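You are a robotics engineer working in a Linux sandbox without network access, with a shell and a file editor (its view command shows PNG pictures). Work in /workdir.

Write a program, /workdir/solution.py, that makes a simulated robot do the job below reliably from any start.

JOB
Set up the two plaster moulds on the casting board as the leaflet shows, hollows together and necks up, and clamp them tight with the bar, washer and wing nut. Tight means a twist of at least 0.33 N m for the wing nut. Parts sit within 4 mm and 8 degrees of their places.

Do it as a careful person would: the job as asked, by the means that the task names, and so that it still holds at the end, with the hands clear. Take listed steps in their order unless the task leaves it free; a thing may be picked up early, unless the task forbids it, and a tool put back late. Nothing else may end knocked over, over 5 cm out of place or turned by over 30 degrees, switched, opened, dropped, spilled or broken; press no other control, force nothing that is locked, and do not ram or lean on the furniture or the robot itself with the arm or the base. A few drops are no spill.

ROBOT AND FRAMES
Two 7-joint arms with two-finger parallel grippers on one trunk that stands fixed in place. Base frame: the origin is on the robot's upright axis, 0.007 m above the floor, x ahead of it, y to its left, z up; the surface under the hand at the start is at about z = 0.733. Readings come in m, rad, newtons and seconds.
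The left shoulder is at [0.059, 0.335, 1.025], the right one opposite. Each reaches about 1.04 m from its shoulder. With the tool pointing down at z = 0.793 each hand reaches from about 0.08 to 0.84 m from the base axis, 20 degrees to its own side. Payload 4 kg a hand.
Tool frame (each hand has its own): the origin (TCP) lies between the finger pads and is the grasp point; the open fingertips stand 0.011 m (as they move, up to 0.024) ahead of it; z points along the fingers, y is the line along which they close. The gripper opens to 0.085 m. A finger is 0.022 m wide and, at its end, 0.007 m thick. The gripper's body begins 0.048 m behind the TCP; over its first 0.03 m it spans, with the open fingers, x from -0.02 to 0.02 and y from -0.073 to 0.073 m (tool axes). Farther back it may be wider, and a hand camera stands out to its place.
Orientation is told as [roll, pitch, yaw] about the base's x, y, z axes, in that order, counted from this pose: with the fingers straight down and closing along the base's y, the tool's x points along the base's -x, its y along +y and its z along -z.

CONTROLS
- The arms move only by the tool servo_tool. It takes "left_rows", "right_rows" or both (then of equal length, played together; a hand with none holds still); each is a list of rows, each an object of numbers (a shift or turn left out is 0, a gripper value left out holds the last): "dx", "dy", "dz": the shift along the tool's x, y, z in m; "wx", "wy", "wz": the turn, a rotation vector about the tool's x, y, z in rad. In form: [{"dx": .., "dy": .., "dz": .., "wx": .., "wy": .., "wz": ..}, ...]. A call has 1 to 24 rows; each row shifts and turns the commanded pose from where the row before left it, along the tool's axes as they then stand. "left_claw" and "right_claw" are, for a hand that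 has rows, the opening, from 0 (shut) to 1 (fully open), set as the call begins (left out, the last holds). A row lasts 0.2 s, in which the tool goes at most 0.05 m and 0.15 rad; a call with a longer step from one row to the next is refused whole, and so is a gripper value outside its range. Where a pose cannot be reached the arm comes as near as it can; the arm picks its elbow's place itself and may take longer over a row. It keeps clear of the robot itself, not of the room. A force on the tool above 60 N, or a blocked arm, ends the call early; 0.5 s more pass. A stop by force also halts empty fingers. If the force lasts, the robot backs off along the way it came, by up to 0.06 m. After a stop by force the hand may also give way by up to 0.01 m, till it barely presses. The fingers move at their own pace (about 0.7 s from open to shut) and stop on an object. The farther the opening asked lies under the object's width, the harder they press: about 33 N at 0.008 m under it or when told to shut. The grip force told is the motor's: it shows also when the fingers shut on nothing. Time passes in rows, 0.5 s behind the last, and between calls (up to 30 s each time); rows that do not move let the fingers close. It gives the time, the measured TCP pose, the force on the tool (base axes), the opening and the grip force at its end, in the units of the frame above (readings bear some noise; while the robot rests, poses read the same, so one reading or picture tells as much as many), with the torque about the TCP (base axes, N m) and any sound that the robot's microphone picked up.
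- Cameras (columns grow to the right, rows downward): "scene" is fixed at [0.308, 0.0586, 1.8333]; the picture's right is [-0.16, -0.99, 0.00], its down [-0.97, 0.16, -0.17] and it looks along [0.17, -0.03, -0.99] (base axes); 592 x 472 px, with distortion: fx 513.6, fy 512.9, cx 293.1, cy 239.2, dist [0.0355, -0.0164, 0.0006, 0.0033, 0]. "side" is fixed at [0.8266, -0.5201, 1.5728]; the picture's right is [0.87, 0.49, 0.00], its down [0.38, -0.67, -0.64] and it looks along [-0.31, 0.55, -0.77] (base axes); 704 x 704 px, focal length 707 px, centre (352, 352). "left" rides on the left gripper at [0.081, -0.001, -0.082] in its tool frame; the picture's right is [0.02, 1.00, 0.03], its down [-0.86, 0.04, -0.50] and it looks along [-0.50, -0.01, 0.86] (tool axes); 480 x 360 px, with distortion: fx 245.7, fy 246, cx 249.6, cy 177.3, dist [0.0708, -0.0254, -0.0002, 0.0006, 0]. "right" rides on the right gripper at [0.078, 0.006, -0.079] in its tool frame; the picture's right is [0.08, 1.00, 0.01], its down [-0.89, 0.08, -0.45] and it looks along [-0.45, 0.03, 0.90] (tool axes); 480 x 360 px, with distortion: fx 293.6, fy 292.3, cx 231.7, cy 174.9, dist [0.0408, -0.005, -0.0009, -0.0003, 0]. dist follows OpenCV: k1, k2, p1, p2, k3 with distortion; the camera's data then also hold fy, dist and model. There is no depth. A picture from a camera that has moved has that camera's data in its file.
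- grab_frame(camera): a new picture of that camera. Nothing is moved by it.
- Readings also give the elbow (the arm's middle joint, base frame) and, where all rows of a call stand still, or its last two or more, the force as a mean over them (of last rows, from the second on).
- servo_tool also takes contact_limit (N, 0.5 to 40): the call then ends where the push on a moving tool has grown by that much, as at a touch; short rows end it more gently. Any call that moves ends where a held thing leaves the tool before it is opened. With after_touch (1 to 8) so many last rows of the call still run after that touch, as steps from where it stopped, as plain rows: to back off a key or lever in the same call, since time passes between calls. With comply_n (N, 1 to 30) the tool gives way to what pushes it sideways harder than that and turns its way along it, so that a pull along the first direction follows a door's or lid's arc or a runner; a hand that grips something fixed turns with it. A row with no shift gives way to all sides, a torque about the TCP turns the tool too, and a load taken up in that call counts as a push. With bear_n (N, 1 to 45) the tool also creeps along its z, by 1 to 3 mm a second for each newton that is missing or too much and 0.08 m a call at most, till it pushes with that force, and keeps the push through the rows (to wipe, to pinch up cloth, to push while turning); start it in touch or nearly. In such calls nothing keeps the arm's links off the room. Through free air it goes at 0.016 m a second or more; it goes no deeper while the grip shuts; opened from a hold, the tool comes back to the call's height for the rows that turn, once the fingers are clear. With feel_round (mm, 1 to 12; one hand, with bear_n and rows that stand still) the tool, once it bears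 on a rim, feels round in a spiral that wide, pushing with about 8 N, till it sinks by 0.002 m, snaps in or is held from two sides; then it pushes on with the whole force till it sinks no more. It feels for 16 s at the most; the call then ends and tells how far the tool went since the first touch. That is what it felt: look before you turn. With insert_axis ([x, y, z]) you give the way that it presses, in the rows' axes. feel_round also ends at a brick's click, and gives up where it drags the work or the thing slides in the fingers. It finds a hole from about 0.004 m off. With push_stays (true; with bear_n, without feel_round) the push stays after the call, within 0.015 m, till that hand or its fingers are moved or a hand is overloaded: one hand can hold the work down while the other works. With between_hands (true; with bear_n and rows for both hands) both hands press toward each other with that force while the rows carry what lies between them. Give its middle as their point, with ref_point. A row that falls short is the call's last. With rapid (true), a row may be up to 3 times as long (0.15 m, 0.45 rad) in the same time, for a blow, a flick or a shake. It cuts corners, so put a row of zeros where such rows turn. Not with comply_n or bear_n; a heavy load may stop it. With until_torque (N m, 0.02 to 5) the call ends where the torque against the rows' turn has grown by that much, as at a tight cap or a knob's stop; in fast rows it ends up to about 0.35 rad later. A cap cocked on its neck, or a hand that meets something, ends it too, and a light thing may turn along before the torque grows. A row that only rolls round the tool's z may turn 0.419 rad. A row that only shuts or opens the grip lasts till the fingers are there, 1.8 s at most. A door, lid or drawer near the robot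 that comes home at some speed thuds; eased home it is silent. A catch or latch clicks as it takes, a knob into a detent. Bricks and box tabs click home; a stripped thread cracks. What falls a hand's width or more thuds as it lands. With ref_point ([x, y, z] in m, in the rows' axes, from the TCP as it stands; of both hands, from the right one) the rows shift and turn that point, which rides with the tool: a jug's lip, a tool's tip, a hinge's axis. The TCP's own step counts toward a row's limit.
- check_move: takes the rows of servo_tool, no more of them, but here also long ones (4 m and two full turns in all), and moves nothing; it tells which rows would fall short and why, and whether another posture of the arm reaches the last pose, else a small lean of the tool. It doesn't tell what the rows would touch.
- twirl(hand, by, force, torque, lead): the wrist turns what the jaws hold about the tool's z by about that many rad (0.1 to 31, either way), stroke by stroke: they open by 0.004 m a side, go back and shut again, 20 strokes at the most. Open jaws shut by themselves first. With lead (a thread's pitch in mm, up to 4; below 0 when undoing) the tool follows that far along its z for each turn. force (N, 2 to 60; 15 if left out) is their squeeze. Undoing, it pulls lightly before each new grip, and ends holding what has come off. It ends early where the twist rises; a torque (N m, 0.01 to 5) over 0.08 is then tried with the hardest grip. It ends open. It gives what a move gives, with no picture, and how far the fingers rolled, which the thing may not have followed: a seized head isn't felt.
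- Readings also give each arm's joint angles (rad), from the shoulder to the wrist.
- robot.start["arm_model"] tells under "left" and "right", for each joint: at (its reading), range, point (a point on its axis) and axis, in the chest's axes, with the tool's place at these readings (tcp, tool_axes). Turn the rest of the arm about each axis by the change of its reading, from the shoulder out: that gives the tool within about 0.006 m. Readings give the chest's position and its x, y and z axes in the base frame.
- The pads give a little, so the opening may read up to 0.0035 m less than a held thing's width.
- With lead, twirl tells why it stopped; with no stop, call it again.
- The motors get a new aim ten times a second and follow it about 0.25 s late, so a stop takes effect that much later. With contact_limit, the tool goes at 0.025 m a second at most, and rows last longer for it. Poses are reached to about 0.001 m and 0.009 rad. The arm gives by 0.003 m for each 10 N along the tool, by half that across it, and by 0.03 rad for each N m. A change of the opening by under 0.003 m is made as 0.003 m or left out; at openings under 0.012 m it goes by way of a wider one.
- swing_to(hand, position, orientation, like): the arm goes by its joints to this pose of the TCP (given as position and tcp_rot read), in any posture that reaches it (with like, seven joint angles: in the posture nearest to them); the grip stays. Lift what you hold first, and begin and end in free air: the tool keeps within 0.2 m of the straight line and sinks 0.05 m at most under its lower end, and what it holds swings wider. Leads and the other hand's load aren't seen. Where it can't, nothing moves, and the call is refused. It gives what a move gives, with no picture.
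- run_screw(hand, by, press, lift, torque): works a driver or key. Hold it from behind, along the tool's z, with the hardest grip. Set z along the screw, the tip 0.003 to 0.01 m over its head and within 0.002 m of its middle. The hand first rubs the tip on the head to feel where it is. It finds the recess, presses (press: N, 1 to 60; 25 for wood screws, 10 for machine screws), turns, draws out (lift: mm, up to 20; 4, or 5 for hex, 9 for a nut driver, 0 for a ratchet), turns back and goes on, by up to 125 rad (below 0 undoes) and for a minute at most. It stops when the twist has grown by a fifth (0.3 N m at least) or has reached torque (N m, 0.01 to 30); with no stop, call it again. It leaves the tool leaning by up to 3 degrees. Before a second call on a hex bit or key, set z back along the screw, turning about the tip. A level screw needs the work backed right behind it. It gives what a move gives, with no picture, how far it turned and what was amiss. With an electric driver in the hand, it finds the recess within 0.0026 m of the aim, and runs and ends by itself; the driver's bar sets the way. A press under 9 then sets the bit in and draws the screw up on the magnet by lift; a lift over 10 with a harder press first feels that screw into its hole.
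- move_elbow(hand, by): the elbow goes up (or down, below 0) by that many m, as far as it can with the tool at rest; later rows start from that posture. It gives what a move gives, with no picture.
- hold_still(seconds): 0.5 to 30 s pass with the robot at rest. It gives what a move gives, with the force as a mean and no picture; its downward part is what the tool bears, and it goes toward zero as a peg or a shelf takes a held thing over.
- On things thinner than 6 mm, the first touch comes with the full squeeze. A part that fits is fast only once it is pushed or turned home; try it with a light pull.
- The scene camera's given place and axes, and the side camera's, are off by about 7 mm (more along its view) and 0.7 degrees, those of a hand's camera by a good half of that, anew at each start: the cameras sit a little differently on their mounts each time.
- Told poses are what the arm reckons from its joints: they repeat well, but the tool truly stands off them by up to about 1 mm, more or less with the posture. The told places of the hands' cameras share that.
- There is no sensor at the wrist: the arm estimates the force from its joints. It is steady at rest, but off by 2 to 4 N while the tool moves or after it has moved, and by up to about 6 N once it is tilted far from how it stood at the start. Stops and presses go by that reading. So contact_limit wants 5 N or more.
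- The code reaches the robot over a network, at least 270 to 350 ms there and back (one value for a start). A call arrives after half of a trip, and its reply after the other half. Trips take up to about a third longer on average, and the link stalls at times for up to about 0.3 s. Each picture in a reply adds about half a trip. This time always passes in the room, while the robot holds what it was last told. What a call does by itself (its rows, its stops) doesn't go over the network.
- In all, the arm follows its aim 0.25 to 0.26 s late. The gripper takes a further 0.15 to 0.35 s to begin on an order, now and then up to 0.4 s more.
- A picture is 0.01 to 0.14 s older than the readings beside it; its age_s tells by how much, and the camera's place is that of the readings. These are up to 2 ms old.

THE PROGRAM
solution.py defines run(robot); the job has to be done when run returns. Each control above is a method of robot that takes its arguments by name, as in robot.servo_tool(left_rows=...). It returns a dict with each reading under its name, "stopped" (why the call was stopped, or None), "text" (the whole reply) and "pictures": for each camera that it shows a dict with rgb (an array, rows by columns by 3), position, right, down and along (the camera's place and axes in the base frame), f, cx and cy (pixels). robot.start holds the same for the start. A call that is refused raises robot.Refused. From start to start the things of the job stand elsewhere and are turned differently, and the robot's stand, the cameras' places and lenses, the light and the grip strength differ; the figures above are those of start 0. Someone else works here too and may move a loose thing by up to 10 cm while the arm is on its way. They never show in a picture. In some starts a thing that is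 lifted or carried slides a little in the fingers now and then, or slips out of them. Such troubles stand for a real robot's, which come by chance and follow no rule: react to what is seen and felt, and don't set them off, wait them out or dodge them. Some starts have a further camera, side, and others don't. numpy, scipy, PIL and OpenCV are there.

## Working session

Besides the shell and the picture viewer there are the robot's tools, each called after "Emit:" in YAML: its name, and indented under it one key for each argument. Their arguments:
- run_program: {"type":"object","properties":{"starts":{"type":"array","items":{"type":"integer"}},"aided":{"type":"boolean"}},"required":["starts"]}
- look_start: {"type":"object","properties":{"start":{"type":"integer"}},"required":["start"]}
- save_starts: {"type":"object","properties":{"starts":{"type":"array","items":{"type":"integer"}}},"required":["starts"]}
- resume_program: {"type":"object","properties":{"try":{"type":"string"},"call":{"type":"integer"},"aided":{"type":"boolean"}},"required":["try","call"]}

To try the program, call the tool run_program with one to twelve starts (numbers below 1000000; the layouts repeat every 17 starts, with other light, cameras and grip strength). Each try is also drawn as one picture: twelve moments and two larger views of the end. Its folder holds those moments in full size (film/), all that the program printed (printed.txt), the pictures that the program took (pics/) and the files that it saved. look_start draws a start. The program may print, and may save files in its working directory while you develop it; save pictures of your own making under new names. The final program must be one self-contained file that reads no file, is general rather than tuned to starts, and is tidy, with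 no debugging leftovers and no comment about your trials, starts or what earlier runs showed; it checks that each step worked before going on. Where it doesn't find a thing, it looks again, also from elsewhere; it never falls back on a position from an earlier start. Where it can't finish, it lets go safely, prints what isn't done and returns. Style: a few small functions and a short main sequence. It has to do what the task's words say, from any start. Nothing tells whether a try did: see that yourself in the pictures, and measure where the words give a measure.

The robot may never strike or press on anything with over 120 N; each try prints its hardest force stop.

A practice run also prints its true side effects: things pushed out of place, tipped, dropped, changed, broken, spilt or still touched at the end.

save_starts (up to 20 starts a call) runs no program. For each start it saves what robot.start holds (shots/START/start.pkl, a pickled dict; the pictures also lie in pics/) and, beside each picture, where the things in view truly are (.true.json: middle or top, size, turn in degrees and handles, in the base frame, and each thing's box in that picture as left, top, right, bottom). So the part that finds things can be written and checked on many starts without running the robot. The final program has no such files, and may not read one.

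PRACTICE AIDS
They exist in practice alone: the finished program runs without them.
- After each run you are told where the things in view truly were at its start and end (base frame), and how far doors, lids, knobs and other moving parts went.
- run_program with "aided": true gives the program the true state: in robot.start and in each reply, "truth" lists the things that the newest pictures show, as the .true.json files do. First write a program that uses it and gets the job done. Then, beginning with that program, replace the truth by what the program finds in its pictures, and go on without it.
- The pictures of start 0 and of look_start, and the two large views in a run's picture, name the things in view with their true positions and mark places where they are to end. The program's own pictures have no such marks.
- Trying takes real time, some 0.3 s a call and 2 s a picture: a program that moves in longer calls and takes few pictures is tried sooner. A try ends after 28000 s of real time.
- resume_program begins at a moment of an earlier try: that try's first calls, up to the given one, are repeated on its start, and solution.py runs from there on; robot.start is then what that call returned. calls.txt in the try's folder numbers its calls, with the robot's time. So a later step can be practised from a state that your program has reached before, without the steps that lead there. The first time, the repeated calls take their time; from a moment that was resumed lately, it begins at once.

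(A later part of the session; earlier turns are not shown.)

Emit:
run_program:
  starts: [120,121,122,123,124,125,126,127,128,129,130,132]
  aided: true

```text
start 120: the program ran to its end; ended at 609 s after 229 calls; force stops 0; side effects: none; picture: runs/025_start120/film.png
truly, at the start (base frame, m): casting board middle [0.556, 0.094, 0.831], turned -94.0 degrees; mould foot middle [0.567, 0.399, 0.761], turned -141.0 degrees; mould collar middle [0.494, 0.275, 0.765], turned -109.0 degrees; mould half middle [0.388, 0.243, 0.789], turned 48.0 degrees; mould half middle [0.691, 0.181, 0.789], turned 142.0 degrees; mould foot middle [0.744, -0.178, 0.761], turned -155.0 degrees; mould collar middle [0.514, -0.248, 0.765], turned -64.0 degrees; mould half middle [0.41, -0.086, 0.789], turned -8.0 degrees; mould half middle [0.528, -0.081, 0.789], turned -172.0 degrees; clamp bar middle [0.43, 0.083, 0.756], turned -97.0 degrees; thrust washer middle [0.707, 0.016, 0.753], turned 77.0 degrees; wing nut middle [0.74, -0.05, 0.756], turned -121.0 degrees
truly, at the end (base frame, m): casting board middle [0.556, 0.094, 0.831], turned -94.0 degrees; mould foot middle [0.552, 0.033, 0.78], turned 86.0 degrees; mould collar middle [0.442, 0.301, 0.765], turned -126.0 degrees; mould half middle [0.561, 0.173, 0.823], turned 86.0 degrees; mould half middle [0.554, 0.05, 0.823], turned 86.0 degrees; mould foot middle [0.56, 0.156, 0.78], turned -94.0 degrees; mould collar middle [0.514, -0.248, 0.765], turned -64.0 degrees; mould half middle [0.559, 0.138, 0.823], turned -94.0 degrees; mould half middle [0.511, 0.244, 0.774], turned -108.0 degrees; clamp bar middle [0.43, 0.083, 0.756], turned -97.0 degrees; thrust washer middle [0.707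, 0.016, 0.753], turned 77.0 degrees; wing nut middle [0.74, -0.05, 0.756], turned -121.0 degrees
Not done, as it found no way there; nothing moved. Still to do: mould half, mould collar, mould collar, clamp bar, washer, wing nut, tightening.

start 121: the program ran to its end; ended at 1200 s after 483 calls; force stops 0; side effects: none; picture: runs/025_start121/film.png
truly, at the start (base frame, m): casting board middle [0.572, 0.028, 0.82], turned -90.0 degrees; mould foot middle [0.376, 0.239, 0.75], turned 90.0 degrees; mould collar middle [0.475, 0.254, 0.754], turned -122.0 degrees; mould half middle [0.344, 0.337, 0.778], turned 6.0 degrees; mould half middle [0.669, 0.33, 0.778], turned -142.0 degrees; mould foot middle [0.534, -0.208, 0.75], turned 158.0 degrees; mould collar middle [0.584, -0.311, 0.754], turned 41.0 degrees; mould half middle [0.458, -0.183, 0.778], turned 168.0 degrees; mould half middle [0.664, -0.19, 0.778], turned -106.0 degrees; clamp bar middle [0.43, 0.06, 0.744], turned -94.0 degrees; thrust washer middle [0.674, 0.012, 0.742], turned -166.0 degrees; wing nut middle [0.728, 0.059, 0.744], turned 56.0 degrees
truly, at the end (base frame, m): casting board middle [0.573, 0.027, 0.82], turned -90.0 degrees; mould foot middle [0.573, -0.035, 0.769], turned 90.0 degrees; mould collar middle [0.575, 0.089, 0.859], turned -91.0 degrees; mould half middle [0.574, -0.053, 0.811], turned -90.0 degrees; mould half middle [0.575, 0.071, 0.812], turned -91.0 degrees; mould foot middle [0.574, 0.09, 0.769], turned 90.0 degrees; mould collar middle [0.574, -0.035, 0.858], turned 90.0 degrees; mould half middle [0.575, 0.107, 0.812], turned 89.0 degrees; mould half middle [0.574, -0.017, 0.811], turned 90.0 degrees; clamp bar middle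 [0.574, 0.026, 0.873], turned -90.0 degrees; thrust washer middle [0.574, 0.027, 0.884], turned 111.0 degrees; wing nut middle [0.573, 0.027, 0.899], turned 29.0 degrees
Done: both moulds are set up and clamped tight.

start 122: the program ran to its end; ended at 1195 s after 471 calls; force stops 0; side effects: none; picture: runs/025_start122/film.png
truly, at the start (base frame, m): casting board middle [0.529, -0.079, 0.822], turned -91.0 degrees; mould foot middle [0.553, 0.176, 0.75], turned -4.0 degrees; mould collar middle [0.404, 0.391, 0.754], turned 165.0 degrees; mould half middle [0.695, -0.049, 0.778], turned 180.0 degrees; mould half middle [0.612, 0.284, 0.778], turned -49.0 degrees; mould foot middle [0.402, -0.341, 0.75], turned 93.0 degrees; mould collar middle [0.385, -0.172, 0.754], turned -35.0 degrees; mould half middle [0.426, 0.094, 0.778], turned -129.0 degrees; mould half middle [0.64, -0.186, 0.778], turned -129.0 degrees; clamp bar middle [0.355, 0.092, 0.744], turned -82.0 degrees; thrust washer middle [0.697, 0.05, 0.741], turned 40.0 degrees; wing nut middle [0.563, -0.368, 0.744], turned 153.0 degrees; leaflet middle [0.843, -0.069, 0.87], turned -92.0 degrees
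truly, at the end (base frame, m): casting board middle [0.51, -0.178, 0.822], turned -92.0 degrees; mould foot middle [0.512, -0.114, 0.769], turned 88.0 degrees; mould collar middle [0.512, -0.114, 0.863], turned 88.0 degrees; mould half middle [0.511, -0.132, 0.814], turned -92.0 degrees; mould half middle [0.512, -0.095, 0.814], turned 88.0 degrees; mould foot middle [0.507, -0.242, 0.769], turned 88.0 degrees; mould collar middle [0.506, -0.242, 0.862], turned -92.0 degrees; mould half middle [0.506, -0.26, 0.813], turned -92.0 degrees; mould half middle [0.507, -0.223, 0.814], turned 88.0 degrees; clamp bar middle [0.509, -0.178, 0.878], turned -92.0 degrees; thrust washer middle [0.509, -0.179, 0.889], turned -54.0 degrees; wing nut middle [0.51, -0.178, 0.904], turned -47.0 degrees
Done: both moulds are set up and clamped tight.

start 123: the program ran to its end; ended at 1019 s after 441 calls; force stops 0; side effects: none; picture: runs/025_start123/film.png
truly, at the start (base frame, m): casting board middle [0.511, -0.024, 0.817], turned -79.0 degrees; mould foot middle [0.399, 0.314, 0.745], turned 155.0 degrees; mould collar middle [0.533, 0.302, 0.749], turned -13.0 degrees; mould half middle [0.483, 0.217, 0.773], turned 37.0 degrees; mould half middle [0.685, -0.001, 0.773], turned -95.0 degrees; mould foot middle [0.502, -0.36, 0.745], turned -30.0 degrees; mould collar middle [0.402, -0.394, 0.749], turned 105.0 degrees; mould half middle [0.446, -0.246, 0.773], turned 12.0 degrees; mould half middle [0.556, -0.224, 0.773], turned 174.0 degrees; clamp bar middle [0.35, -0.028, 0.739], turned 85.0 degrees; thrust washer middle [0.458, 0.153, 0.736], turned 80.0 degrees; wing nut middle [0.641, 0.083, 0.739], turned 67.0 degrees
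truly, at the end (base frame, m): casting board middle [0.511, -0.023, 0.817], turned -79.0 degrees; mould foot middle [0.499, 0.039, 0.764], turned -79.0 degrees; mould collar middle [0.524, -0.086, 0.857], turned -78.0 degrees; mould half middle [0.495, 0.057, 0.808], turned 101.0 degrees; mould half middle [0.528, -0.104, 0.809], turned -78.0 degrees; mould foot middle [0.524, -0.086, 0.764], turned -79.0 degrees; mould collar middle [0.498, 0.04, 0.857], turned 102.0 degrees; mould half middle [0.52, -0.068, 0.809], turned 102.0 degrees; mould half middle [0.503, 0.021, 0.808], turned -79.0 degrees; clamp bar middle [0.511, -0.024, 0.872], turned 102.0 degrees; thrust washer middle [0.511, -0.024, 0.883], turned -179.0 degrees; wing nut middle [0.511, -0.023, 0.899], turned -29.0 degrees
Done: both moulds are set up and clamped tight.

start 124: the program ran to its end; ended at 1017 s after 420 calls; force stops 0; side effects: none; picture: runs/025_start124/film.png
truly, at the start (base frame, m): casting board middle [0.483, 0.185, 0.819], turned -174.0 degrees; mould foot middle [0.328, 0.347, 0.749], turned 39.0 degrees; mould collar middle [0.569, 0.327, 0.753], turned -7.0 degrees; mould half middle [0.443, 0.06, 0.777], turned -154.0 degrees; mould half middle [0.299, 0.246, 0.777], turned -140.0 degrees; mould foot middle [0.459, -0.173, 0.749], turned -68.0 degrees; mould collar middle [0.495, -0.27, 0.753], turned -26.0 degrees; mould half middle [0.547, -0.142, 0.777], turned -144.0 degrees; mould half middle [0.604, 0.073, 0.777], turned -3.0 degrees; clamp bar middle [0.429, -0.061, 0.743], turned 163.0 degrees; thrust washer middle [0.484, 0.421, 0.741], turned -36.0 degrees; wing nut middle [0.504, 0.067, 0.743], turned -90.0 degrees; leaflet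 middle [0.792, 0.143, 0.87], turned -91.0 degrees
truly, at the end (base frame, m): casting board middle [0.484, 0.184, 0.819], turned -174.0 degrees; mould foot middle [0.546, 0.19, 0.768], turned 6.0 degrees; mould collar middle [0.546, 0.191, 0.858], turned 6.0 degrees; mould half middle [0.528, 0.189, 0.81], turned -175.0 degrees; mould half middle [0.405, 0.178, 0.811], turned -174.0 degrees; mould foot middle [0.423, 0.179, 0.768], turned 6.0 degrees; mould collar middle [0.422, 0.18, 0.858], turned -175.0 degrees; mould half middle [0.441, 0.181, 0.811], turned 6.0 degrees; mould half middle [0.564, 0.192, 0.81], turned 5.0 degrees; clamp bar middle [0.484, 0.185, 0.872], turned 5.0 degrees; thrust washer middle [0.484, 0.184, 0.883], turned -31.0 degrees; wing nut middle [0.484, 0.184, 0.898], turned 30.0 degrees
Done: both moulds are set up and clamped tight.

start 125: the program ran to its end; ended at 981 s after 413 calls; force stops 0; side effects: none; picture: runs/025_start125/film.png
truly, at the start (base frame, m): casting board middle [0.556, -0.106, 0.824], turned -86.0 degrees; mould foot middle [0.379, 0.123, 0.752], turned 93.0 degrees; mould collar middle [0.664, 0.273, 0.756], turned 171.0 degrees; mould half middle [0.718, -0.011, 0.781], turned -67.0 degrees; mould half middle [0.594, 0.163, 0.781], turned -39.0 degrees; mould foot middle [0.722, -0.164, 0.752], turned 89.0 degrees; mould collar middle [0.356, -0.312, 0.756], turned -138.0 degrees; mould half middle [0.566, -0.452, 0.781], turned 172.0 degrees; mould half middle [0.436, -0.353, 0.781], turned 118.0 degrees; clamp bar middle [0.376, -0.074, 0.746], turned -109.0 degrees; thrust washer middle [0.456, 0.033, 0.744], turned -157.0 degrees; wing nut middle [0.45, -0.085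, 0.746], turned -92.0 degrees; leaflet middle [0.879, -0.097, 0.872], turned -99.0 degrees
truly, at the end (base frame, m): casting board middle [0.556, -0.106, 0.824], turned -86.0 degrees; mould foot middle [0.56, -0.169, 0.771], turned 94.0 degrees; mould collar middle [0.552, -0.042, 0.865], turned 94.0 degrees; mould half middle [0.562, -0.187, 0.816], turned -86.0 degrees; mould half middle [0.553, -0.061, 0.816], turned -86.0 degrees; mould foot middle [0.552, -0.042, 0.771], turned 94.0 degrees; mould collar middle [0.561, -0.169, 0.864], turned -86.0 degrees; mould half middle [0.559, -0.151, 0.816], turned 94.0 degrees; mould half middle [0.551, -0.024, 0.816], turned 94.0 degrees; clamp bar middle [0.556, -0.106, 0.88], turned -87.0 degrees; thrust washer middle [0.556, -0.106, 0.891], turned -63.0 degrees; wing nut middle [0.556, -0.106, 0.906], turned 78.0 degrees
Done: both moulds are set up and clamped tight.

start 126: the program ran to its end; ended at 961 s after 397 calls; force stops 0; side effects: none; picture: runs/025_start126/film.png
truly, at the start (base frame, m): casting board middle [0.543, 0.052, 0.822], turned -109.0 degrees; mould foot middle [0.729, -0.258, 0.751], turned 171.0 degrees; mould collar middle [0.355, -0.163, 0.755], turned 100.0 degrees; mould half middle [0.661, -0.065, 0.779], turned -157.0 degrees; mould half middle [0.377, 0.296, 0.779], turned -52.0 degrees; mould foot middle [0.659, 0.363, 0.751], turned 32.0 degrees; mould collar middle [0.48, 0.352, 0.755], turned 160.0 degrees; mould half middle [0.46, -0.107, 0.779], turned -43.0 degrees; mould half middle [0.544, -0.182, 0.779], turned 91.0 degrees; clamp bar middle [0.397, 0.021, 0.745], turned -95.0 degrees; thrust washer middle [0.693, 0.292, 0.742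], turned 0.0 degrees; wing nut middle [0.412, 0.172, 0.745], turned -93.0 degrees; leaflet middle [0.858, 0.061, 0.871], turned -101.0 degrees
truly, at the end (base frame, m): casting board middle [0.543, 0.052, 0.822], turned -109.0 degrees; mould foot middle [0.563, 0.112, 0.77], turned -109.0 degrees; mould collar middle [0.564, 0.113, 0.862], turned 71.0 degrees; mould half middle [0.518, -0.025, 0.813], turned -109.0 degrees; mould half middle [0.529, 0.009, 0.813], turned 71.0 degrees; mould foot middle [0.524, -0.009, 0.77], turned 71.0 degrees; mould collar middle [0.524, -0.008, 0.862], turned 71.0 degrees; mould half middle [0.57, 0.13, 0.814], turned 71.0 degrees; mould half middle [0.558, 0.095, 0.814], turned -109.0 degrees; clamp bar middle [0.544, 0.052, 0.876], turned -108.0 degrees; thrust washer middle [0.544, 0.053, 0.887], turned 72.0 degrees; wing nut middle [0.543, 0.052, 0.903], turned 105.0 degrees
Done: both moulds are set up and clamped tight.

start 127: the program ran to its end; ended at 1020 s after 426 calls; force stops 0; side effects: none; picture: runs/025_start127/film.png
truly, at the start (base frame, m): casting board middle [0.543, 0.103, 0.828], turned -104.0 degrees; mould foot middle [0.607, 0.263, 0.758], turned -32.0 degrees; mould collar middle [0.649, -0.112, 0.762], turned 172.0 degrees; mould half middle [0.691, 0.239, 0.786], turned -149.0 degrees; mould half middle [0.502, 0.391, 0.786], turned -159.0 degrees; mould foot middle [0.673, -0.279, 0.758], turned 138.0 degrees; mould collar middle [0.469, 0.275, 0.762], turned -126.0 degrees; mould half middle [0.716, 0.14, 0.786], turned 3.0 degrees; mould half middle [0.525, -0.093, 0.786], turned -63.0 degrees; clamp bar middle [0.427, -0.047, 0.753], turned -66.0 degrees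; thrust washer middle [0.397, 0.164, 0.75], turned -3.0 degrees; wing nut middle [0.527, -0.242, 0.752], turned -19.0 degrees
truly, at the end (base frame, m): casting board middle [0.543, 0.102, 0.828], turned -105.0 degrees; mould foot middle [0.528, 0.042, 0.777], turned -105.0 degrees; mould collar middle [0.529, 0.042, 0.866], turned 75.0 degrees; mould half middle [0.555, 0.144, 0.819], turned -104.0 degrees; mould half middle [0.533, 0.059, 0.819], turned 75.0 degrees; mould foot middle [0.559, 0.162, 0.777], turned 75.0 degrees; mould collar middle [0.56, 0.161, 0.867], turned -104.0 degrees; mould half middle [0.524, 0.025, 0.819], turned -105.0 degrees; mould half middle [0.564, 0.179, 0.82], turned 76.0 degrees; clamp bar middle [0.544, 0.101, 0.881], turned -105.0 degrees; thrust washer middle [0.544, 0.102, 0.891], turned 73.0 degrees; wing nut middle [0.543, 0.102, 0.907], turned -26.0 degrees
Done: both moulds are set up and clamped tight.

start 128: the program ran to its end; ended at 1083 s after 448 calls; force stops 0; side effects: none; picture: runs/025_start128/film.png
truly, at the start (base frame, m): casting board middle [0.481, 0.02, 0.833], turned -120.0 degrees; mould foot middle [0.409, -0.252, 0.757], turned -97.0 degrees; mould collar middle [0.625, 0.23, 0.762], turned -2.0 degrees; mould half middle [0.521, 0.251, 0.787], turned -77.0 degrees; mould half middle [0.559, 0.406, 0.787], turned 147.0 degrees; mould foot middle [0.643, 0.007, 0.757], turned 25.0 degrees; mould collar middle [0.329, 0.27, 0.762], turned 92.0 degrees; mould half middle [0.646, -0.231, 0.787], turned -43.0 degrees; mould half middle [0.547, -0.174, 0.787], turned -134.0 degrees; clamp bar middle [0.311, -0.08, 0.751], turned -98.0 degrees; thrust washer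 middle [0.296, 0.137, 0.749], turned -129.0 degrees; wing nut middle [0.642, 0.108, 0.751], turned 125.0 degrees; leaflet middle [0.814, 0.026, 0.877], turned -89.0 degrees
truly, at the end (base frame, m): casting board middle [0.482, 0.02, 0.833], turned -120.0 degrees; mould foot middle [0.45, -0.038, 0.777], turned 60.0 degrees; mould collar middle [0.45, -0.037, 0.874], turned 60.0 degrees; mould half middle [0.459, -0.021, 0.824], turned 60.0 degrees; mould half middle [0.526, 0.095, 0.824], turned 60.0 degrees; mould foot middle [0.516, 0.078, 0.777], turned 60.0 degrees; mould collar middle [0.517, 0.078, 0.874], turned 60.0 degrees; mould half middle [0.44, -0.054, 0.823], turned -120.0 degrees; mould half middle [0.507, 0.062, 0.824], turned -120.0 degrees; clamp bar middle [0.482, 0.02, 0.89], turned -120.0 degrees; thrust washer middle [0.483, 0.02, 0.901], turned -69.0 degrees; wing nut middle [0.482, 0.02, 0.918], turned -140.0 degrees; number twelve tile middle [0.417, -0.873, 0.772], turned -86.0 degrees
Done: both moulds are set up and clamped tight.

start 129: the program ran to its end; ended at 1454 s after 602 calls; force stops 0; side effects: none; picture: runs/025_start129/film.png
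truly, at the start (base frame, m): casting board middle [0.495, 0.075, 0.841], turned -86.0 degrees; mould foot middle [0.631, 0.392, 0.762], turned 105.0 degrees; mould collar middle [0.376, -0.014, 0.766], turned 65.0 degrees; mould half middle [0.623, 0.029, 0.793], turned -75.0 degrees; mould half middle [0.578, 0.283, 0.793], turned 84.0 degrees; mould foot middle [0.643, -0.183, 0.762], turned -109.0 degrees; mould collar middle [0.411, 0.285, 0.766], turned -66.0 degrees; mould half middle [0.369, -0.159, 0.793], turned -176.0 degrees; mould half middle [0.462, -0.268, 0.793], turned 54.0 degrees; clamp bar middle [0.303, 0.095, 0.755], turned -98.0 degrees; thrust washer middle [0.623, -0.042, 0.752], turned -177.0 degrees; wing nut middle [0.283, -0.114, 0.755], turned -81.0 degrees; leaflet middle [0.809, 0.155, 0.88], turned -85.0 degrees
truly, at the end (base frame, m): casting board middle [0.496, 0.075, 0.841], turned -86.0 degrees; mould foot middle [0.501, 0.004, 0.783], turned 94.0 degrees; mould collar middle [0.492, 0.144, 0.885], turned 94.0 degrees; mould half middle [0.491, 0.165, 0.832], turned 94.0 degrees; mould half middle [0.5, 0.024, 0.832], turned 94.0 degrees; mould foot middle [0.491, 0.145, 0.783], turned -86.0 degrees; mould collar middle [0.501, 0.003, 0.885], turned -86.0 degrees; mould half middle [0.502, -0.016, 0.831], turned -86.0 degrees; mould half middle [0.493, 0.125, 0.832], turned -86.0 degrees; clamp bar middle [0.497, 0.074, 0.902], turned -86.0 degrees; thrust washer middle [0.496, 0.075, 0.914], turned -86.0 degrees; wing nut middle [0.496, 0.075, 0.931], turned -47.0 degrees
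Done: both moulds are set up and clamped tight.

start 130: the program ran to its end; ended at 1226 s after 489 calls; force stops 0; side effects: none; picture: runs/025_start130/film.png
truly, at the start (base frame, m): casting board middle [0.477, -0.018, 0.833], turned -81.0 degrees; mould foot middle [0.605, 0.084, 0.757], turned 56.0 degrees; mould collar middle [0.352, 0.242, 0.762], turned -52.0 degrees; mould half middle [0.46, 0.386, 0.787], turned 34.0 degrees; mould half middle [0.493, 0.264, 0.787], turned 78.0 degrees; mould foot middle [0.276, -0.343, 0.757], turned -110.0 degrees; mould collar middle [0.45, -0.364, 0.762], turned 57.0 degrees; mould half middle [0.432, -0.22, 0.787], turned -75.0 degrees; mould half middle [0.58, -0.323, 0.787], turned -68.0 degrees; clamp bar middle [0.333, -0.064, 0.751], turned 89.0 degrees; thrust washer middle [0.428, 0.157, 0.749], turned 89.0 degrees; wing nut middle [0.264, 0.031, 0.751], turned -86.0 degrees; leaflet middle [0.784, 0.012, 0.877], turned -91.0 degrees
truly, at the end (base frame, m): casting board middle [0.478, -0.017, 0.833], turned -81.0 degrees; mould foot middle [0.489, -0.084, 0.778], turned 99.0 degrees; mould collar middle [0.47, 0.049, 0.875], turned -82.0 degrees; mould half middle [0.472, 0.03, 0.824], turned -82.0 degrees; mould half middle [0.487, -0.065, 0.824], turned 99.0 degrees; mould foot middle [0.469, 0.05, 0.777], turned -82.0 degrees; mould collar middle [0.49, -0.083, 0.876], turned 99.0 degrees; mould half middle [0.466, 0.068, 0.824], turned 98.0 degrees; mould half middle [0.493, -0.103, 0.824], turned -81.0 degrees; clamp bar middle [0.479, -0.016, 0.891], turned 98.0 degrees; thrust washer middle [0.478, -0.017, 0.903], turned -173.0 degrees; wing nut middle [0.478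, -0.017, 0.919], turned 110.0 degrees
Done: both moulds are set up and clamped tight.

start 132: the program ran to its end; ended at 1236 s after 514 calls; force stops 0; side effects: none; picture: runs/025_start132/film.png
truly, at the start (base frame, m): casting board middle [0.534, 0.138, 0.811], turned -83.0 degrees; mould foot middle [0.441, 0.347, 0.742], turned -114.0 degrees; mould collar middle [0.664, 0.194, 0.746], turned 2.0 degrees; mould half middle [0.323, 0.322, 0.77], turned 54.0 degrees; mould half middle [0.453, 0.489, 0.77], turned -106.0 degrees; mould foot middle [0.703, -0.234, 0.742], turned -82.0 degrees; mould collar middle [0.571, -0.205, 0.746], turned -89.0 degrees; mould half middle [0.657, 0.1, 0.77], turned -72.0 degrees; mould half middle [0.43, -0.128, 0.77], turned 97.0 degrees; clamp bar middle [0.382, 0.185, 0.737], turned 137.0 degrees; thrust washer middle [0.504, 0.308, 0.734], turned 86.0 degrees; wing nut middle [0.409, 0.02, 0.737], turned 99.0 degrees
truly, at the end (base frame, m): casting board middle [0.535, 0.137, 0.811], turned -83.0 degrees; mould foot middle [0.527, 0.198, 0.761], turned 98.0 degrees; mould collar middle [0.527, 0.198, 0.85], turned 98.0 degrees; mould half middle [0.53, 0.18, 0.803], turned -82.0 degrees; mould half middle [0.54, 0.095, 0.803], turned 98.0 degrees; mould foot middle [0.543, 0.077, 0.761], turned 97.0 degrees; mould collar middle [0.543, 0.077, 0.85], turned -82.0 degrees; mould half middle [0.545, 0.06, 0.803], turned -82.0 degrees; mould half middle [0.525, 0.215, 0.803], turned 98.0 degrees; clamp bar middle [0.534, 0.138, 0.864], turned 97.0 degrees; thrust washer middle [0.534, 0.138, 0.874], turned -176.0 degrees; wing nut middle [0.535, 0.138, 0.89], turned -36.0 degrees
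Done: both moulds are set up and clamped tight.
```

```bash
cd /workdir && python3 dev/digest.py 025 24
```

```text
025_start120 moves 8 [229] END cpu 112 strokes 0 [] sounds [] short 0
  [42] DROPPED
  [63]   found mould foot [568.7 404.  760. ] 0.82/0.76 err [-0.3  0.  -1. ] yaw 0.0 tilt 0.0/0
  not picked: [32] MOVE mould foot left seat cost 0.06 from [565.6 398.5 779.7] to [551.8  31.4 797.6] tilts [-5. -5.] w 50 gap 9 cpu 58
  [120] DROPPED
  [142]   found mould half [ 573.5 -137.   774.7] 0.77/0.66 err [-0.5 -0.   0.7] yaw -0.4 tilt 90.0/90
  not picked: [107] MOVE mould half left seat cost 0.00 from [527.9 -81.  820. ] to [560.9 172.6 853.3] tilts [-0.  0.] w 50 gap 9 cpu 74
  [176]    held mould half share 0.69 [ 0.4  0.2  5.1 -2.1 10.7  0.8]
  [200]    held mould half share 0.40 [-0.  -0.  -0.2  0.7 -2.8  0.5]
  [205] MOVE mould half left SIDE cost 1.60 from [ 564.8 -109.7  785.2] to [710.  292.5 817. ] tilts [ 40. -50.] w 35 gap 9 cpu 108
  [218] REFUSED swing_to it found no way there; nothing moved
  [220] REFUSED swing_to it found no way there; nothing moved
  [222] REFUSED swing_to it found no way there; nothing moved
025_start121 moves 14 [483] END cpu 109 strokes 14 [0.02, 0.16, 0.98] sounds [] short 0
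  [63] propped?
  [75]    track 0.75 err [2.2 0.2 1. ] yaw -0.5 tilt 0.0/0
  [78]    track 0.71 err [2.1 0.1 1. ] yaw -0.5 tilt 0.0/0
  [168]    track 0.56 err [ 2.  -0.7  0.6] yaw -0.6 tilt 0.0/0
  [201]    review mould collar 0.00 (0.00 0.10) moved 2.1 err [  3.9 -69.4   1.9] yaw 2.1 tilt 0.0/0
  [222]   found mould collar [471.6 324.7 754.3] 0.81/0.69 err [0.6 0.7 0.3] yaw 0.4 tilt 0.0/0
  not picked: [194] MOVE mould collar left seat cost 0.00 from [476.5 254.4 763.9] to [575.   89.3 868.4] tilts [-0.  0.] w 51 gap 9 cpu 83
  [300]    held washer share 0.76 [-1.4 -0.2 -3.6  0.9 -3.  -0. ]
  [311]    review wing nut 0.78 (0.80 0.64) moved 7.8 err [ 2.8 -0.3  2. ] yaw -0.7 tilt 98.5/115
  [313]    review wing nut 0.81 (0.83 0.55) moved 7.8 err [1.3 0.2 1.4] yaw -0.5 tilt 115.0/115
025_start122 moves 13 [471] END cpu 90 strokes 12 [0.0, 0.09, 0.67] sounds [] short 0
  [317]    review wing nut 0.80 (0.76 0.66) moved 7.6 err [-0.4 -0.2  0. ] yaw -0.3 tilt 98.5/115
  [321]    review wing nut 0.82 (0.78 0.49) moved 6.9 err [-0.6 -0.3 -0.5] yaw -0.2 tilt 115.0/115
  [329]    held wing nut share 0.56 [-3.6 -0.   1.8 -0.1 -7.8  0.1]
025_start123 moves 15 [441] END cpu 89 strokes 12 [0.0, 0.03, 0.65] sounds [] short 0
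  [170]    review mould collar 0.00 (0.00 0.09) moved 0.5 err [-76.8  -5.8   0.2] yaw 1.2 tilt 0.0/0
  [192]   found mould collar [ 476.5 -387.5  749. ] 0.82/0.73 err [-1.5  0.5 -0. ] yaw 0.1 tilt 0.0/0
  not picked: [163] MOVE mould collar right seat cost 0.00 from [ 400.8 -393.3  756.4] to [497.5  37.3 864.6] tilts [-0. -0.] w 52 gap 9 cp
  [280]    review wing nut 0.81 (0.74 0.64) moved 7.2 err [-0.1 -0.3 -0. ] yaw 0.3 tilt 98.5/115
  not picked: [278] MOVE wing nut left SIDE cost 0.12 from [644.4  81.  754.4] to [480.5 220.  754.4] tilts [-0. -0.] w 44 gap 9 cpu 79
  [291]    review wing nut 0.86 (0.77 0.42) moved 7.3 err [-0.6 -0.7 -0.7] yaw 1.9 tilt 115.0/115
025_start124 moves 12 [420] END cpu 78 strokes 15 [0.05, 0.2, 0.7] sounds [] short 0
  [250]    over seat 19.2 stopped in row 6
  [251]    over seat 19.4 stopped in row 4
025_start125 moves 12 [413] END cpu 101 strokes 13 [0.03, 0.33, 0.83] sounds [] short 0
  [262] REFUSED swing_to it found no way there; nothing moved
025_start126 moves 12 [397] END cpu 81 strokes 13 [-0.05, -0.07, 0.81] sounds [] short 0
  [198]    held mould collar share 0.71 [  0.4  -0.1   3.1   0.4 -11.5   0.4]
  [219]    held clamp bar share 0.84 [-0.5  0.2  4.6 -0.2 -4.2  1.9]
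  [263] REFUSED swing_to it found no way there; nothing moved
025_start127 moves 13 [426] END cpu 86 strokes 13 [0.04, 0.09, 0.72] sounds [('262', "heard: thud', 'stopped (right hand): the held")] short 0
  [44]    track 0.79 err [-0.2 -2.2  0.8] yaw -0.4 tilt 0.0/0
  [111]    track 0.83 err [-0.2 -2.3  0.6] yaw -0.3 tilt 0.0/0
  [114]    track 0.79 err [-0.2 -2.1  0.6] yaw -0.5 tilt 0.0/0
  [153]    held mould half share 0.78 [ 0.  -0.1  4.8 -0.9 -2.7 -0.7]
  [153]    track 0.66 err [-0.4 -2.5  0.6] yaw -0.5 tilt 0.0/0
  [156]    held mould half share 0.72 [-0.2  0.1  3.5  2.2 -4.3  0. ]
  [156]    track 0.66 err [-0.5 -2.5  0.6] yaw -0.7 tilt 0.0/0
  [175]    held mould collar share 0.79 [-0.2 -0.2  6.9 -0.4 -1.3 -1.6]
  [218]    held clamp bar share 0.91 [ 0.7 -0.2  3.9  0.4 -2.  -1.6]
  [262] DROPPED
  not picked: [248] MOVE wing nut right SIDE cost 1.46 from [ 523.4 -253.1  772.2] to [ 656.  -151.3  770.3] tilts [-40.  55.] w 42 gap 9 c
025_start128 moves 17 [448] END cpu 87 strokes 14 [0.03, 0.16, 0.7] sounds [] short 0
  [249]    over seat 21.1 stopped in row 6
  [250]    over seat 21.4 stopped in row 5
  [264]    review wing nut 0.82 (0.77 0.63) moved 7.7 err [1.1 1.  0.8] yaw 0.2 tilt 98.5/115
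  not picked: [261] MOVE wing nut left SIDE cost 0.15 from [646.7 110.7 767.7] to [584.1 274.4 767.5] tilts [ 0. -0.] w 46 gap 9 cpu 72
  [266]    review wing nut 0.84 (0.79 0.57) moved 7.4 err [0.7 0.7 0.1] yaw 0.4 tilt 115.0/115
  not picked: [264] MOVE wing nut left SIDE cost 0.18 from [652.2 115.5 767.2] to [589.6 277.6 767.3] tilts [3.5 3.5] w 46 gap 9 cpu 73
  [269]    review wing nut 0.81 (0.79 0.69) moved 7.4 err [0.7 0.3 0.8] yaw 0.1 tilt 98.5/115
  not picked: [266] MOVE wing nut right SIDE cost 0.32 from [643.8 109.5 768.2] to [ 602.  -146.7  768.2] tilts [10. 10.] w 46 gap 9 cpu 74
  [276]    review wing nut 0.84 (0.66 0.35) moved 8.9 err [0.2 0.6 0.3] yaw -0.3 tilt 115.0/115
  not picked: [269] MOVE wing nut left SIDE cost 0.36 from [646.5 111.  767.6] to [584.7 272.  767.6] tilts [1.5 1.5] w 46 gap 9 cpu 75
025_start129 moves 18 [602] END cpu 140 strokes 14 [0.05, 0.06, 0.83] sounds [('113', "heard: thud', 'stopped (right hand): the held"), ('221', "heard: thud', 'stopped in row 7 (right hand):"), ('357', "heard: thud', 'stopped (left hand): the held ")] short 0
  [94]    held mould half share 0.74 [ 0.5  0.1  5.6 -2.1 -6.8  0.4]
  [113] DROPPED
  [147]   found mould half [ 475.6 -145.1  767.6] 0.77/0.70 err [ 0.6 -0.1 -0.4] yaw 150.4 tilt 90.0/90
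  not picked: [99] MOVE mould half right seat cost 0.06 from [ 461.2 -268.8  824.2] to [499.3  24.1 863. ] tilts [-5. -5.] w 58 gap 9 cpu 5
  [182]    held mould half share 0.77 [-0.8  0.2  6.6 -1.9 -5.  -0.2]
  [190] MOVE mould half right SIDE cost 1.16 from [ 467.6 -172.3  774.2] to [ 488.7 -170.3  821.6] tilts [-40.  50.] w 58 gap 9 cpu 82
  [209]   found mould half [ 492.7 -175.2  793.3] 0.81/0.78 err [ 0.7 -0.2  0.3] yaw 0.3 tilt 0.0/0
  [221] DROPPED
  [243]   found mould half [ 644.2 -131.   768.3] 0.84/0.83 err [0.2 0.  0.3] yaw 154.0 tilt 90.0/90
  not picked: [209] MOVE mould half right seat cost 0.06 from [ 493.1 -175.9  824.7] to [492.9 126.2 863.1] tilts [-5. -5.] w 58 gap 9 cpu 
  [243] MOVE mould half right SIDE cost 2.39 from [ 635.3 -136.1  780.2] to [ 498.  -186.3  783.1] tilts [-20.  70.] w 58 gap 9 cpu 102
  [255]    held mould half share 0.87 [ -3.6  -0.    4.2   0.2 -21.7   0.7]
  [281]   found mould half [ 492.1 -176.1  793.2] 0.83/0.84 err [ 0.1 -0.1  0.2] yaw -0.1 tilt 0.0/0
  [357] DROPPED
  [377]   found clamp bar [322.3  77.1 755.5] 0.91/0.83 err [ 19.3 -17.9   0.5] yaw -29.0 tilt 0.0/0
  not picked: [345] MOVE clamp bar left seat cost 0.00 from [303.2  94.6 772.3] to [495.8  75.  918.8] tilts [-0. -0.] w 45 gap 9 cpu 124
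  [413]    held washer share 0.65 [-1.   0.1 -4.9 -0.5 -6.5 -0. ]
  [418]    over seat 2.0 stopped in row 16
  [480]    held wing nut share 0.61 [-1.2  0.  -3.1  0.1  7.8 -0.2]
  [482]    over seat 6.9 stopped in row 6 
  [483]    over seat 7.1 stopped in row 5 
025_start130 moves 15 [489] END cpu 88 strokes 16 [0.0, 0.26, 0.76] sounds [] short 0
  not picked: [162] MOVE mould collar right seat cost 0.00 from [352.3 242.5 767.2] to [468.9  48.9 882.4] tilts [-0.  0.] w 55 gap 9 cpu 6
  [174]    review mould collar 0.05 (0.00 0.15) moved 6.8 err [-41.7 -36.6   0.2] yaw -0.8 tilt 0.0/0
  [194]   found mould collar [394.9 284.8 761.2] 0.86/0.73 err [ 0.9  0.8 -0.8] yaw -0.4 tilt 0.0/0
  not picked: [170] MOVE mould collar right seat cost 0.00 from [351.8 242.1 768.4] to [468.9  48.9 882.4] tilts [ 0. -0.] w 55 gap 9 cpu 6
  [256]    over seat 2.1 stopped in row 22
  [361]    over seat 2.8 stopped in row 7 
025_start132 moves 19 [514] END cpu 94 strokes 15 [0.04, 0.48, 0.77] sounds [] short 0
  not picked: [268] MOVE wing nut left SIDE cost 1.46 from [570.8 -94.5 755.7] to [ 544.  -104.   753.4] tilts [-40.  55.] w 42 gap 9 cpu 7
  not picked: [297] MOVE wing nut left SIDE cost 1.71 from [569.7 -93.6 755.7] to [ 544.  -104.   753.4] tilts [-40.  55.] w 42 gap 9 cpu 7
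  [309]    review wing nut 0.77 (0.77 0.71) moved 6.3 err [-0.6 -0.6  0.3] yaw -0.4 tilt 98.5/115
  [313]    review wing nut 0.85 (0.76 0.48) moved 6.6 err [-0.4 -0.5 -0.3] yaw -0.4 tilt 115.0/115
  not picked: [326] MOVE wing nut left SIDE cost 1.96 from [570.5 -92.9 755.9] to [ 544.  -104.   753.4] tilts [-40.  55.] w 42 gap 9 cpu 8
```

```bash
cd /workdir && sed -n '215,226p' runs/025_start120/trace.txt | sed 's/F \[[^]]*\] T \[[^]]*\]//' | cut -c1-190; echo; sed -n '269,277p' runs/025_start132/trace.txt | sed 's/ q \[[^]]*\]//' | cut -c1-220; grep -E "^\[2(6[89]|7[0-9]|9[0-9])\]" runs/025_start132/log.txt | cut -c1-130; echo; grep -E "^\[16[2-9]\]" runs/025_start130/log.txt | cut -c1-130;  sed -n '166,171p' runs/025_start130/trace.txt | cut -c1-260; echo; grep -E "^\[(3[0-9]|5[0-9]|6[0-3])\]" runs/025_start121/log.txt | cut -c1-130
```

```text
215 servo {'left_rows': (1, [0.0, 0.0, 0.0, 0.0, 0.0, 0.0]), 'left_claw': 0.27625594604474984} -> t574 [ 564.2 -111.   784. ]  o 0.0349 g 54.7 q [ 0.2  1.  -0.5  1.6 -0.9  0.2  1.7]  ["left 
216 servo {'left_rows': (3, [19.3, 0.1, -22.9, 0.0, 0.0, -0.0])} -> t576 [ 564.  -110.6  813.7]  o 0.0349 g 55.2 q [ 0.3  0.9 -0.4  1.6 -1.   0.3  1.7]  ["left joints allow a turn about the 
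217 servo {'left_rows': (7, [125.3, 0.4, -148.2, 0.5, 0.5, -1.1])} -> t578 [ 563.6 -111.  1007.7]  o 0.0349 g 54.9 q [ 0.5  0.6 -0.   1.4 -0.7  0.7  1.2]  ["left joints allow a turn about th
218 swing_to {'hand': 'left'} REFUSED it found no way there; nothing moved
219 swing {'hand': 'left'} -> t583 [ 472.4  159.9 1080.1]  o 0.0349 g 55.0 q [ 0.4  0.3 -0.   1.4  0.   1.5  0. ]  []
220 swing_to {'hand': 'left'} REFUSED it found no way there; nothing moved
221 swing {'hand': 'left'} -> t585 [ 498.5  245.  1120.8]  o 0.0349 g 54.5 q [0.2 0.3 0.  1.2 0.  1.6 0. ]  []
222 swing_to {'hand': 'left'} REFUSED it found no way there; nothing moved
223 servo {'left_rows': (19, [0.7, 0.7, 372.2, 0.0, 0.0, -0.0]), 'contact_limit': 7} -> t599 [499.  245.  813.9]  o 0.0349 g 54.8 q [ 0.2  0.6 -0.   1.8  0.   0.7  0. ] stopped in row 17 (le
224 servo {'left_rows': (1, [0.0, 0.0, 0.0, 0.0, 0.0, 0.0]), 'left_claw': 0.6458823529411765} -> t600 [498.  245.3 813.7]  o 0.0547 g 0.1 q [ 0.2  0.6 -0.   1.8  0.   0.7  0. ]  ["left joint
225 servo {'left_rows': (3, [0.1, 0.1, -30.0, 0.0, 0.0, -0.0])} -> t602 [498.5 245.1 844.5]  o 0.0547 g 0.0 q [ 0.2  0.6 -0.   1.8  0.   0.8  0. ]  ["left joints allow a turn about the tool'
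226 servo {'left_rows': (5, [0.2, 0.2, -120.2, -0.0, 2.5, 0.0])} -> t604 [498.  245.2 963.9]  o 0.0547 g 0.1 q [ 0.2  0.4 -0.   1.6  0.   1.1  0. ]  ["left joints allow a turn about the tool

269 servo {'left_rows': (3, [0.1, -0.2, -30.0, -0.0, 0.0, -0.0])} -> t678 [ 566.5 -101.4  843.2] F [-2.1, 0.6, 0.1] T [0.08, -0.14, -0.01] o 0.0544 g 0.0  ["left joints allow a turn about the tool's z of: [1.92, -4.712]"
270 servo {'left_rows': (5, [-0.4, -1.1, -131.7, -0.0, 0.0, -0.0])} -> t680 [ 567.4 -101.1  974.3] F [-1.8, 0.6, -1.6] T [0.09, -0.14, -0.1] o 0.0544 g 0.0  ["left joints allow a turn about the tool's z of: [1.745, -4.53
271 swing {'hand': 'left'} -> t689 [570.4 -94.7 976.1] F [-1.9, 1.7, -0.2] T [-0.01, -0.15, 0.33] o 0.0544 g 0.1  []
272 look {'camera': 'left'}
273 servo {'left_rows': (5, [81.0, -0.1, 96.3, 3.7, -2.1, -1.6]), 'left_claw': 0.7055223680489238} -> t691 [570.8 -94.4 850.9] F [-1.3, 1.3, 0.3] T [-0.11, -0.06, 0.16] o 0.0604 g 0.1  ["left joints allow a turn about th
274 look {'camera': 'left'}
275 servo {'left_rows': (5, [60.3, 0.2, 73.1, -4.5, 0.9, -2.4]), 'contact_limit': 7} -> t697 [570.  -95.1 755.8] F [-1.1, 2.1, -2.0] T [-0.03, 0.05, 0.31] o 0.0604 g 0.1  ["left joints allow a turn about the tool's z of:
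276 look {'camera': 'left'}
277 servo {'left_rows': (3, [-19.3, -0.1, -23.0, 0.0, 0.0, 0.0])} -> t700 [569.7 -94.8 785.5] F [-0.3, 1.0, -1.7] T [-0.19, 0.22, 0.07] o 0.0604 g 0.1  ["left joints allow a turn about the tool's z of: [4.712, -2.094]"]
[268]   found wing nut [ 564.9 -104.5  736.6] 0.83/0.77 err [-0.1 -0.5 -0.4] yaw -0.4 tilt 115.0/115
[268] MOVE wing nut left SIDE cost 1.46 from [570.8 -94.5 755.7] to [ 544.  -104.   753.4] tilts [-40.  55.] w 42 gap 9 cpu 74
[274]    review wing nut 0.79 (0.79 0.72) moved 1.0 err [-0.4 -1.3 -0.2] yaw -0.1 tilt 115.0/115
[276]    review wing nut 0.63 (0.32 0.73) moved 1.6 err [ 0.  -0.4 -0. ] yaw 1.6 tilt 115.0/115
[276] MOVE wing nut left SIDE cost 0.12 from [ 567.1 -100.6  753.8] to [ 566.2 -100.3  753.6] tilts [0. 0.] w 42 gap 9 cpu 76
[292]    held wing nut share 0.69 [ 0.1  0.1 -0.2  0.3  4.2 -0.3]
[292]        err [ 0.1 -0.7 -0.2] yaw -0.1 tilt 115.2/115
[297]   found wing nut [ 564.1 -103.7  736.6] 0.83/0.76 err [-0.9 -0.7 -0.4] yaw -0.4 tilt 115.0/115
[297] MOVE wing nut left SIDE cost 1.71 from [569.7 -93.6 755.7] to [ 544.  -104.   753.4] tilts [-40.  55.] w 42 gap 9 cpu 78

[162]    seated mould half 0.76 [ 0.6 -0.1  0.1  0.6 -0.4 -5.7] goal err [0.7 0.6 0.4] yaw 0.3 tilt 0.0/0
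[162] MOVE mould collar right seat cost 0.00 from [352.3 242.5 767.2] to [468.9  48.9 882.4] tilts [-0.  0.] w 55 gap 9 cpu 62
[166]    review mould collar 0.84 (0.84 0.68) moved 0.9 err [-0.1 -0.1 -0.8] yaw 0.2 tilt 0.0/0
[168]    review mould collar 0.87 (0.87 0.76) moved 1.2 err [-0.2  0.1  0.2] yaw -0.1 tilt 0.0/0
166 look {'camera': 'right'}
167 servo {'right_rows': (4, [0.6, 0.3, 110.9, 3.0, 0.0, -2.9]), 'right_claw': 0.8592710634007653} -> t483 [352.7 242.1 864.2] F [0.2, 1.0, 0.3] T [-0.21, -0.05, -0.03] o 0.0732 g 0.0 q [ 1.1  0.9  0.   0.9 -0.   1.3 -2. ]  ["right joints allow a turn about th
168 look {'camera': 'right'}
169 servo {'right_rows': (5, [-0.4, 0.5, 95.8, -1.5, -0.0, 2.4]), 'contact_limit': 7} -> t488 [352.  243.4 788.4] F [0.2, 1.8, 1.9] T [-0.07, -0.02, -0.01] o 0.0732 g 0.6 q [ 1.1  1.   0.   1.  -0.   1.1 -2. ] stopped in row 5 (right hand): the force on the to
170 servo {'right_rows': (7, [1.0, 1.1, 20.0, -12.0, 4.0, 0.9]), 'contact_limit': 7} -> t490 [352.3 243.1 788.6] F [0.1, 2.5, 1.8] T [-0.52, -0.16, -0.08] o 0.0732 g 0.4 q [ 1.1  1.   0.   1.  -0.   1.1 -2. ] stopped in row 4 (right hand): the force on the too
171 servo {'right_rows': (3, [-0.0, -0.2, -30.0, -0.0, 0.0, 0.0])} -> t492 [352.  242.4 818.1] F [0.4, 1.4, 0.6] T [-0.18, 0.13, -0.26] o 0.0732 g 0.0 q [ 1.1  1.   0.   1.  -0.   1.2 -2. ]  ["right joints allow a turn about the tool's z of: [1.396, -5.585]"]

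[33] calibrated [573.4  27.9 738.8] 0.9362638633973542 0.7628195810604712
[33]   found clamp bar [430.7  60.4 745.6] 0.95/0.85 err [0.7 0.4 1.6] yaw 0.2 tilt 0.0/0
[33]   found mould foot [377.5 240.4 750.9] 0.90/0.83 err [1.5 1.4 0.9] yaw -0.3 tilt 0.0/0
[33]   found mould foot [ 534.8 -207.9  750.4] 0.85/0.75 err [0.8 0.1 0.4] yaw 0.3 tilt 0.0/0
[33]   found mould half [ 664.7 -190.9  778.8] 0.78/0.80 err [ 0.7 -0.9  0.8] yaw -0.2 tilt 0.0/0
[33]   found mould half [669.4 330.9 778. ] 0.80/0.74 err [ 0.4  0.9 -0. ] yaw -0.7 tilt 0.0/0
[33]   found mould half [ 459.  -182.9  778.1] 0.74/0.79 err [1.  0.1 0.1] yaw 0.4 tilt 0.0/0
[33]   found mould collar [ 584.1 -310.3  755.3] 0.84/0.72 err [0.1 0.7 1.3] yaw 0.7 tilt 0.0/0
[33]   found mould half [345.2 339.7 778.2] 0.72/0.77 err [1.2 2.7 0.2] yaw 0.5 tilt 0.0/0
[33]   found mould collar [476.5 254.4 755.7] 0.82/0.66 err [1.5 0.4 1.7] yaw -0.9 tilt 0.0/0
[33]   found wing nut [729.3  59.  745.3] 0.67/0.59 err [ 1.3 -0.   1.3] yaw -0.5 tilt 115.0/115
[63] propped?
[63]   found washer [675.4  13.2 743.5] 0.61/0.53 err [1.4 1.2 1.5] yaw -0.0 tilt 7.7/0
[63] MOVE mould foot left seat cost 0.06 from [377.5 239.3 769.2] to [572.8 -35.  787.9] tilts [-5. -5.] w 51 gap 9 cpu 62
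```

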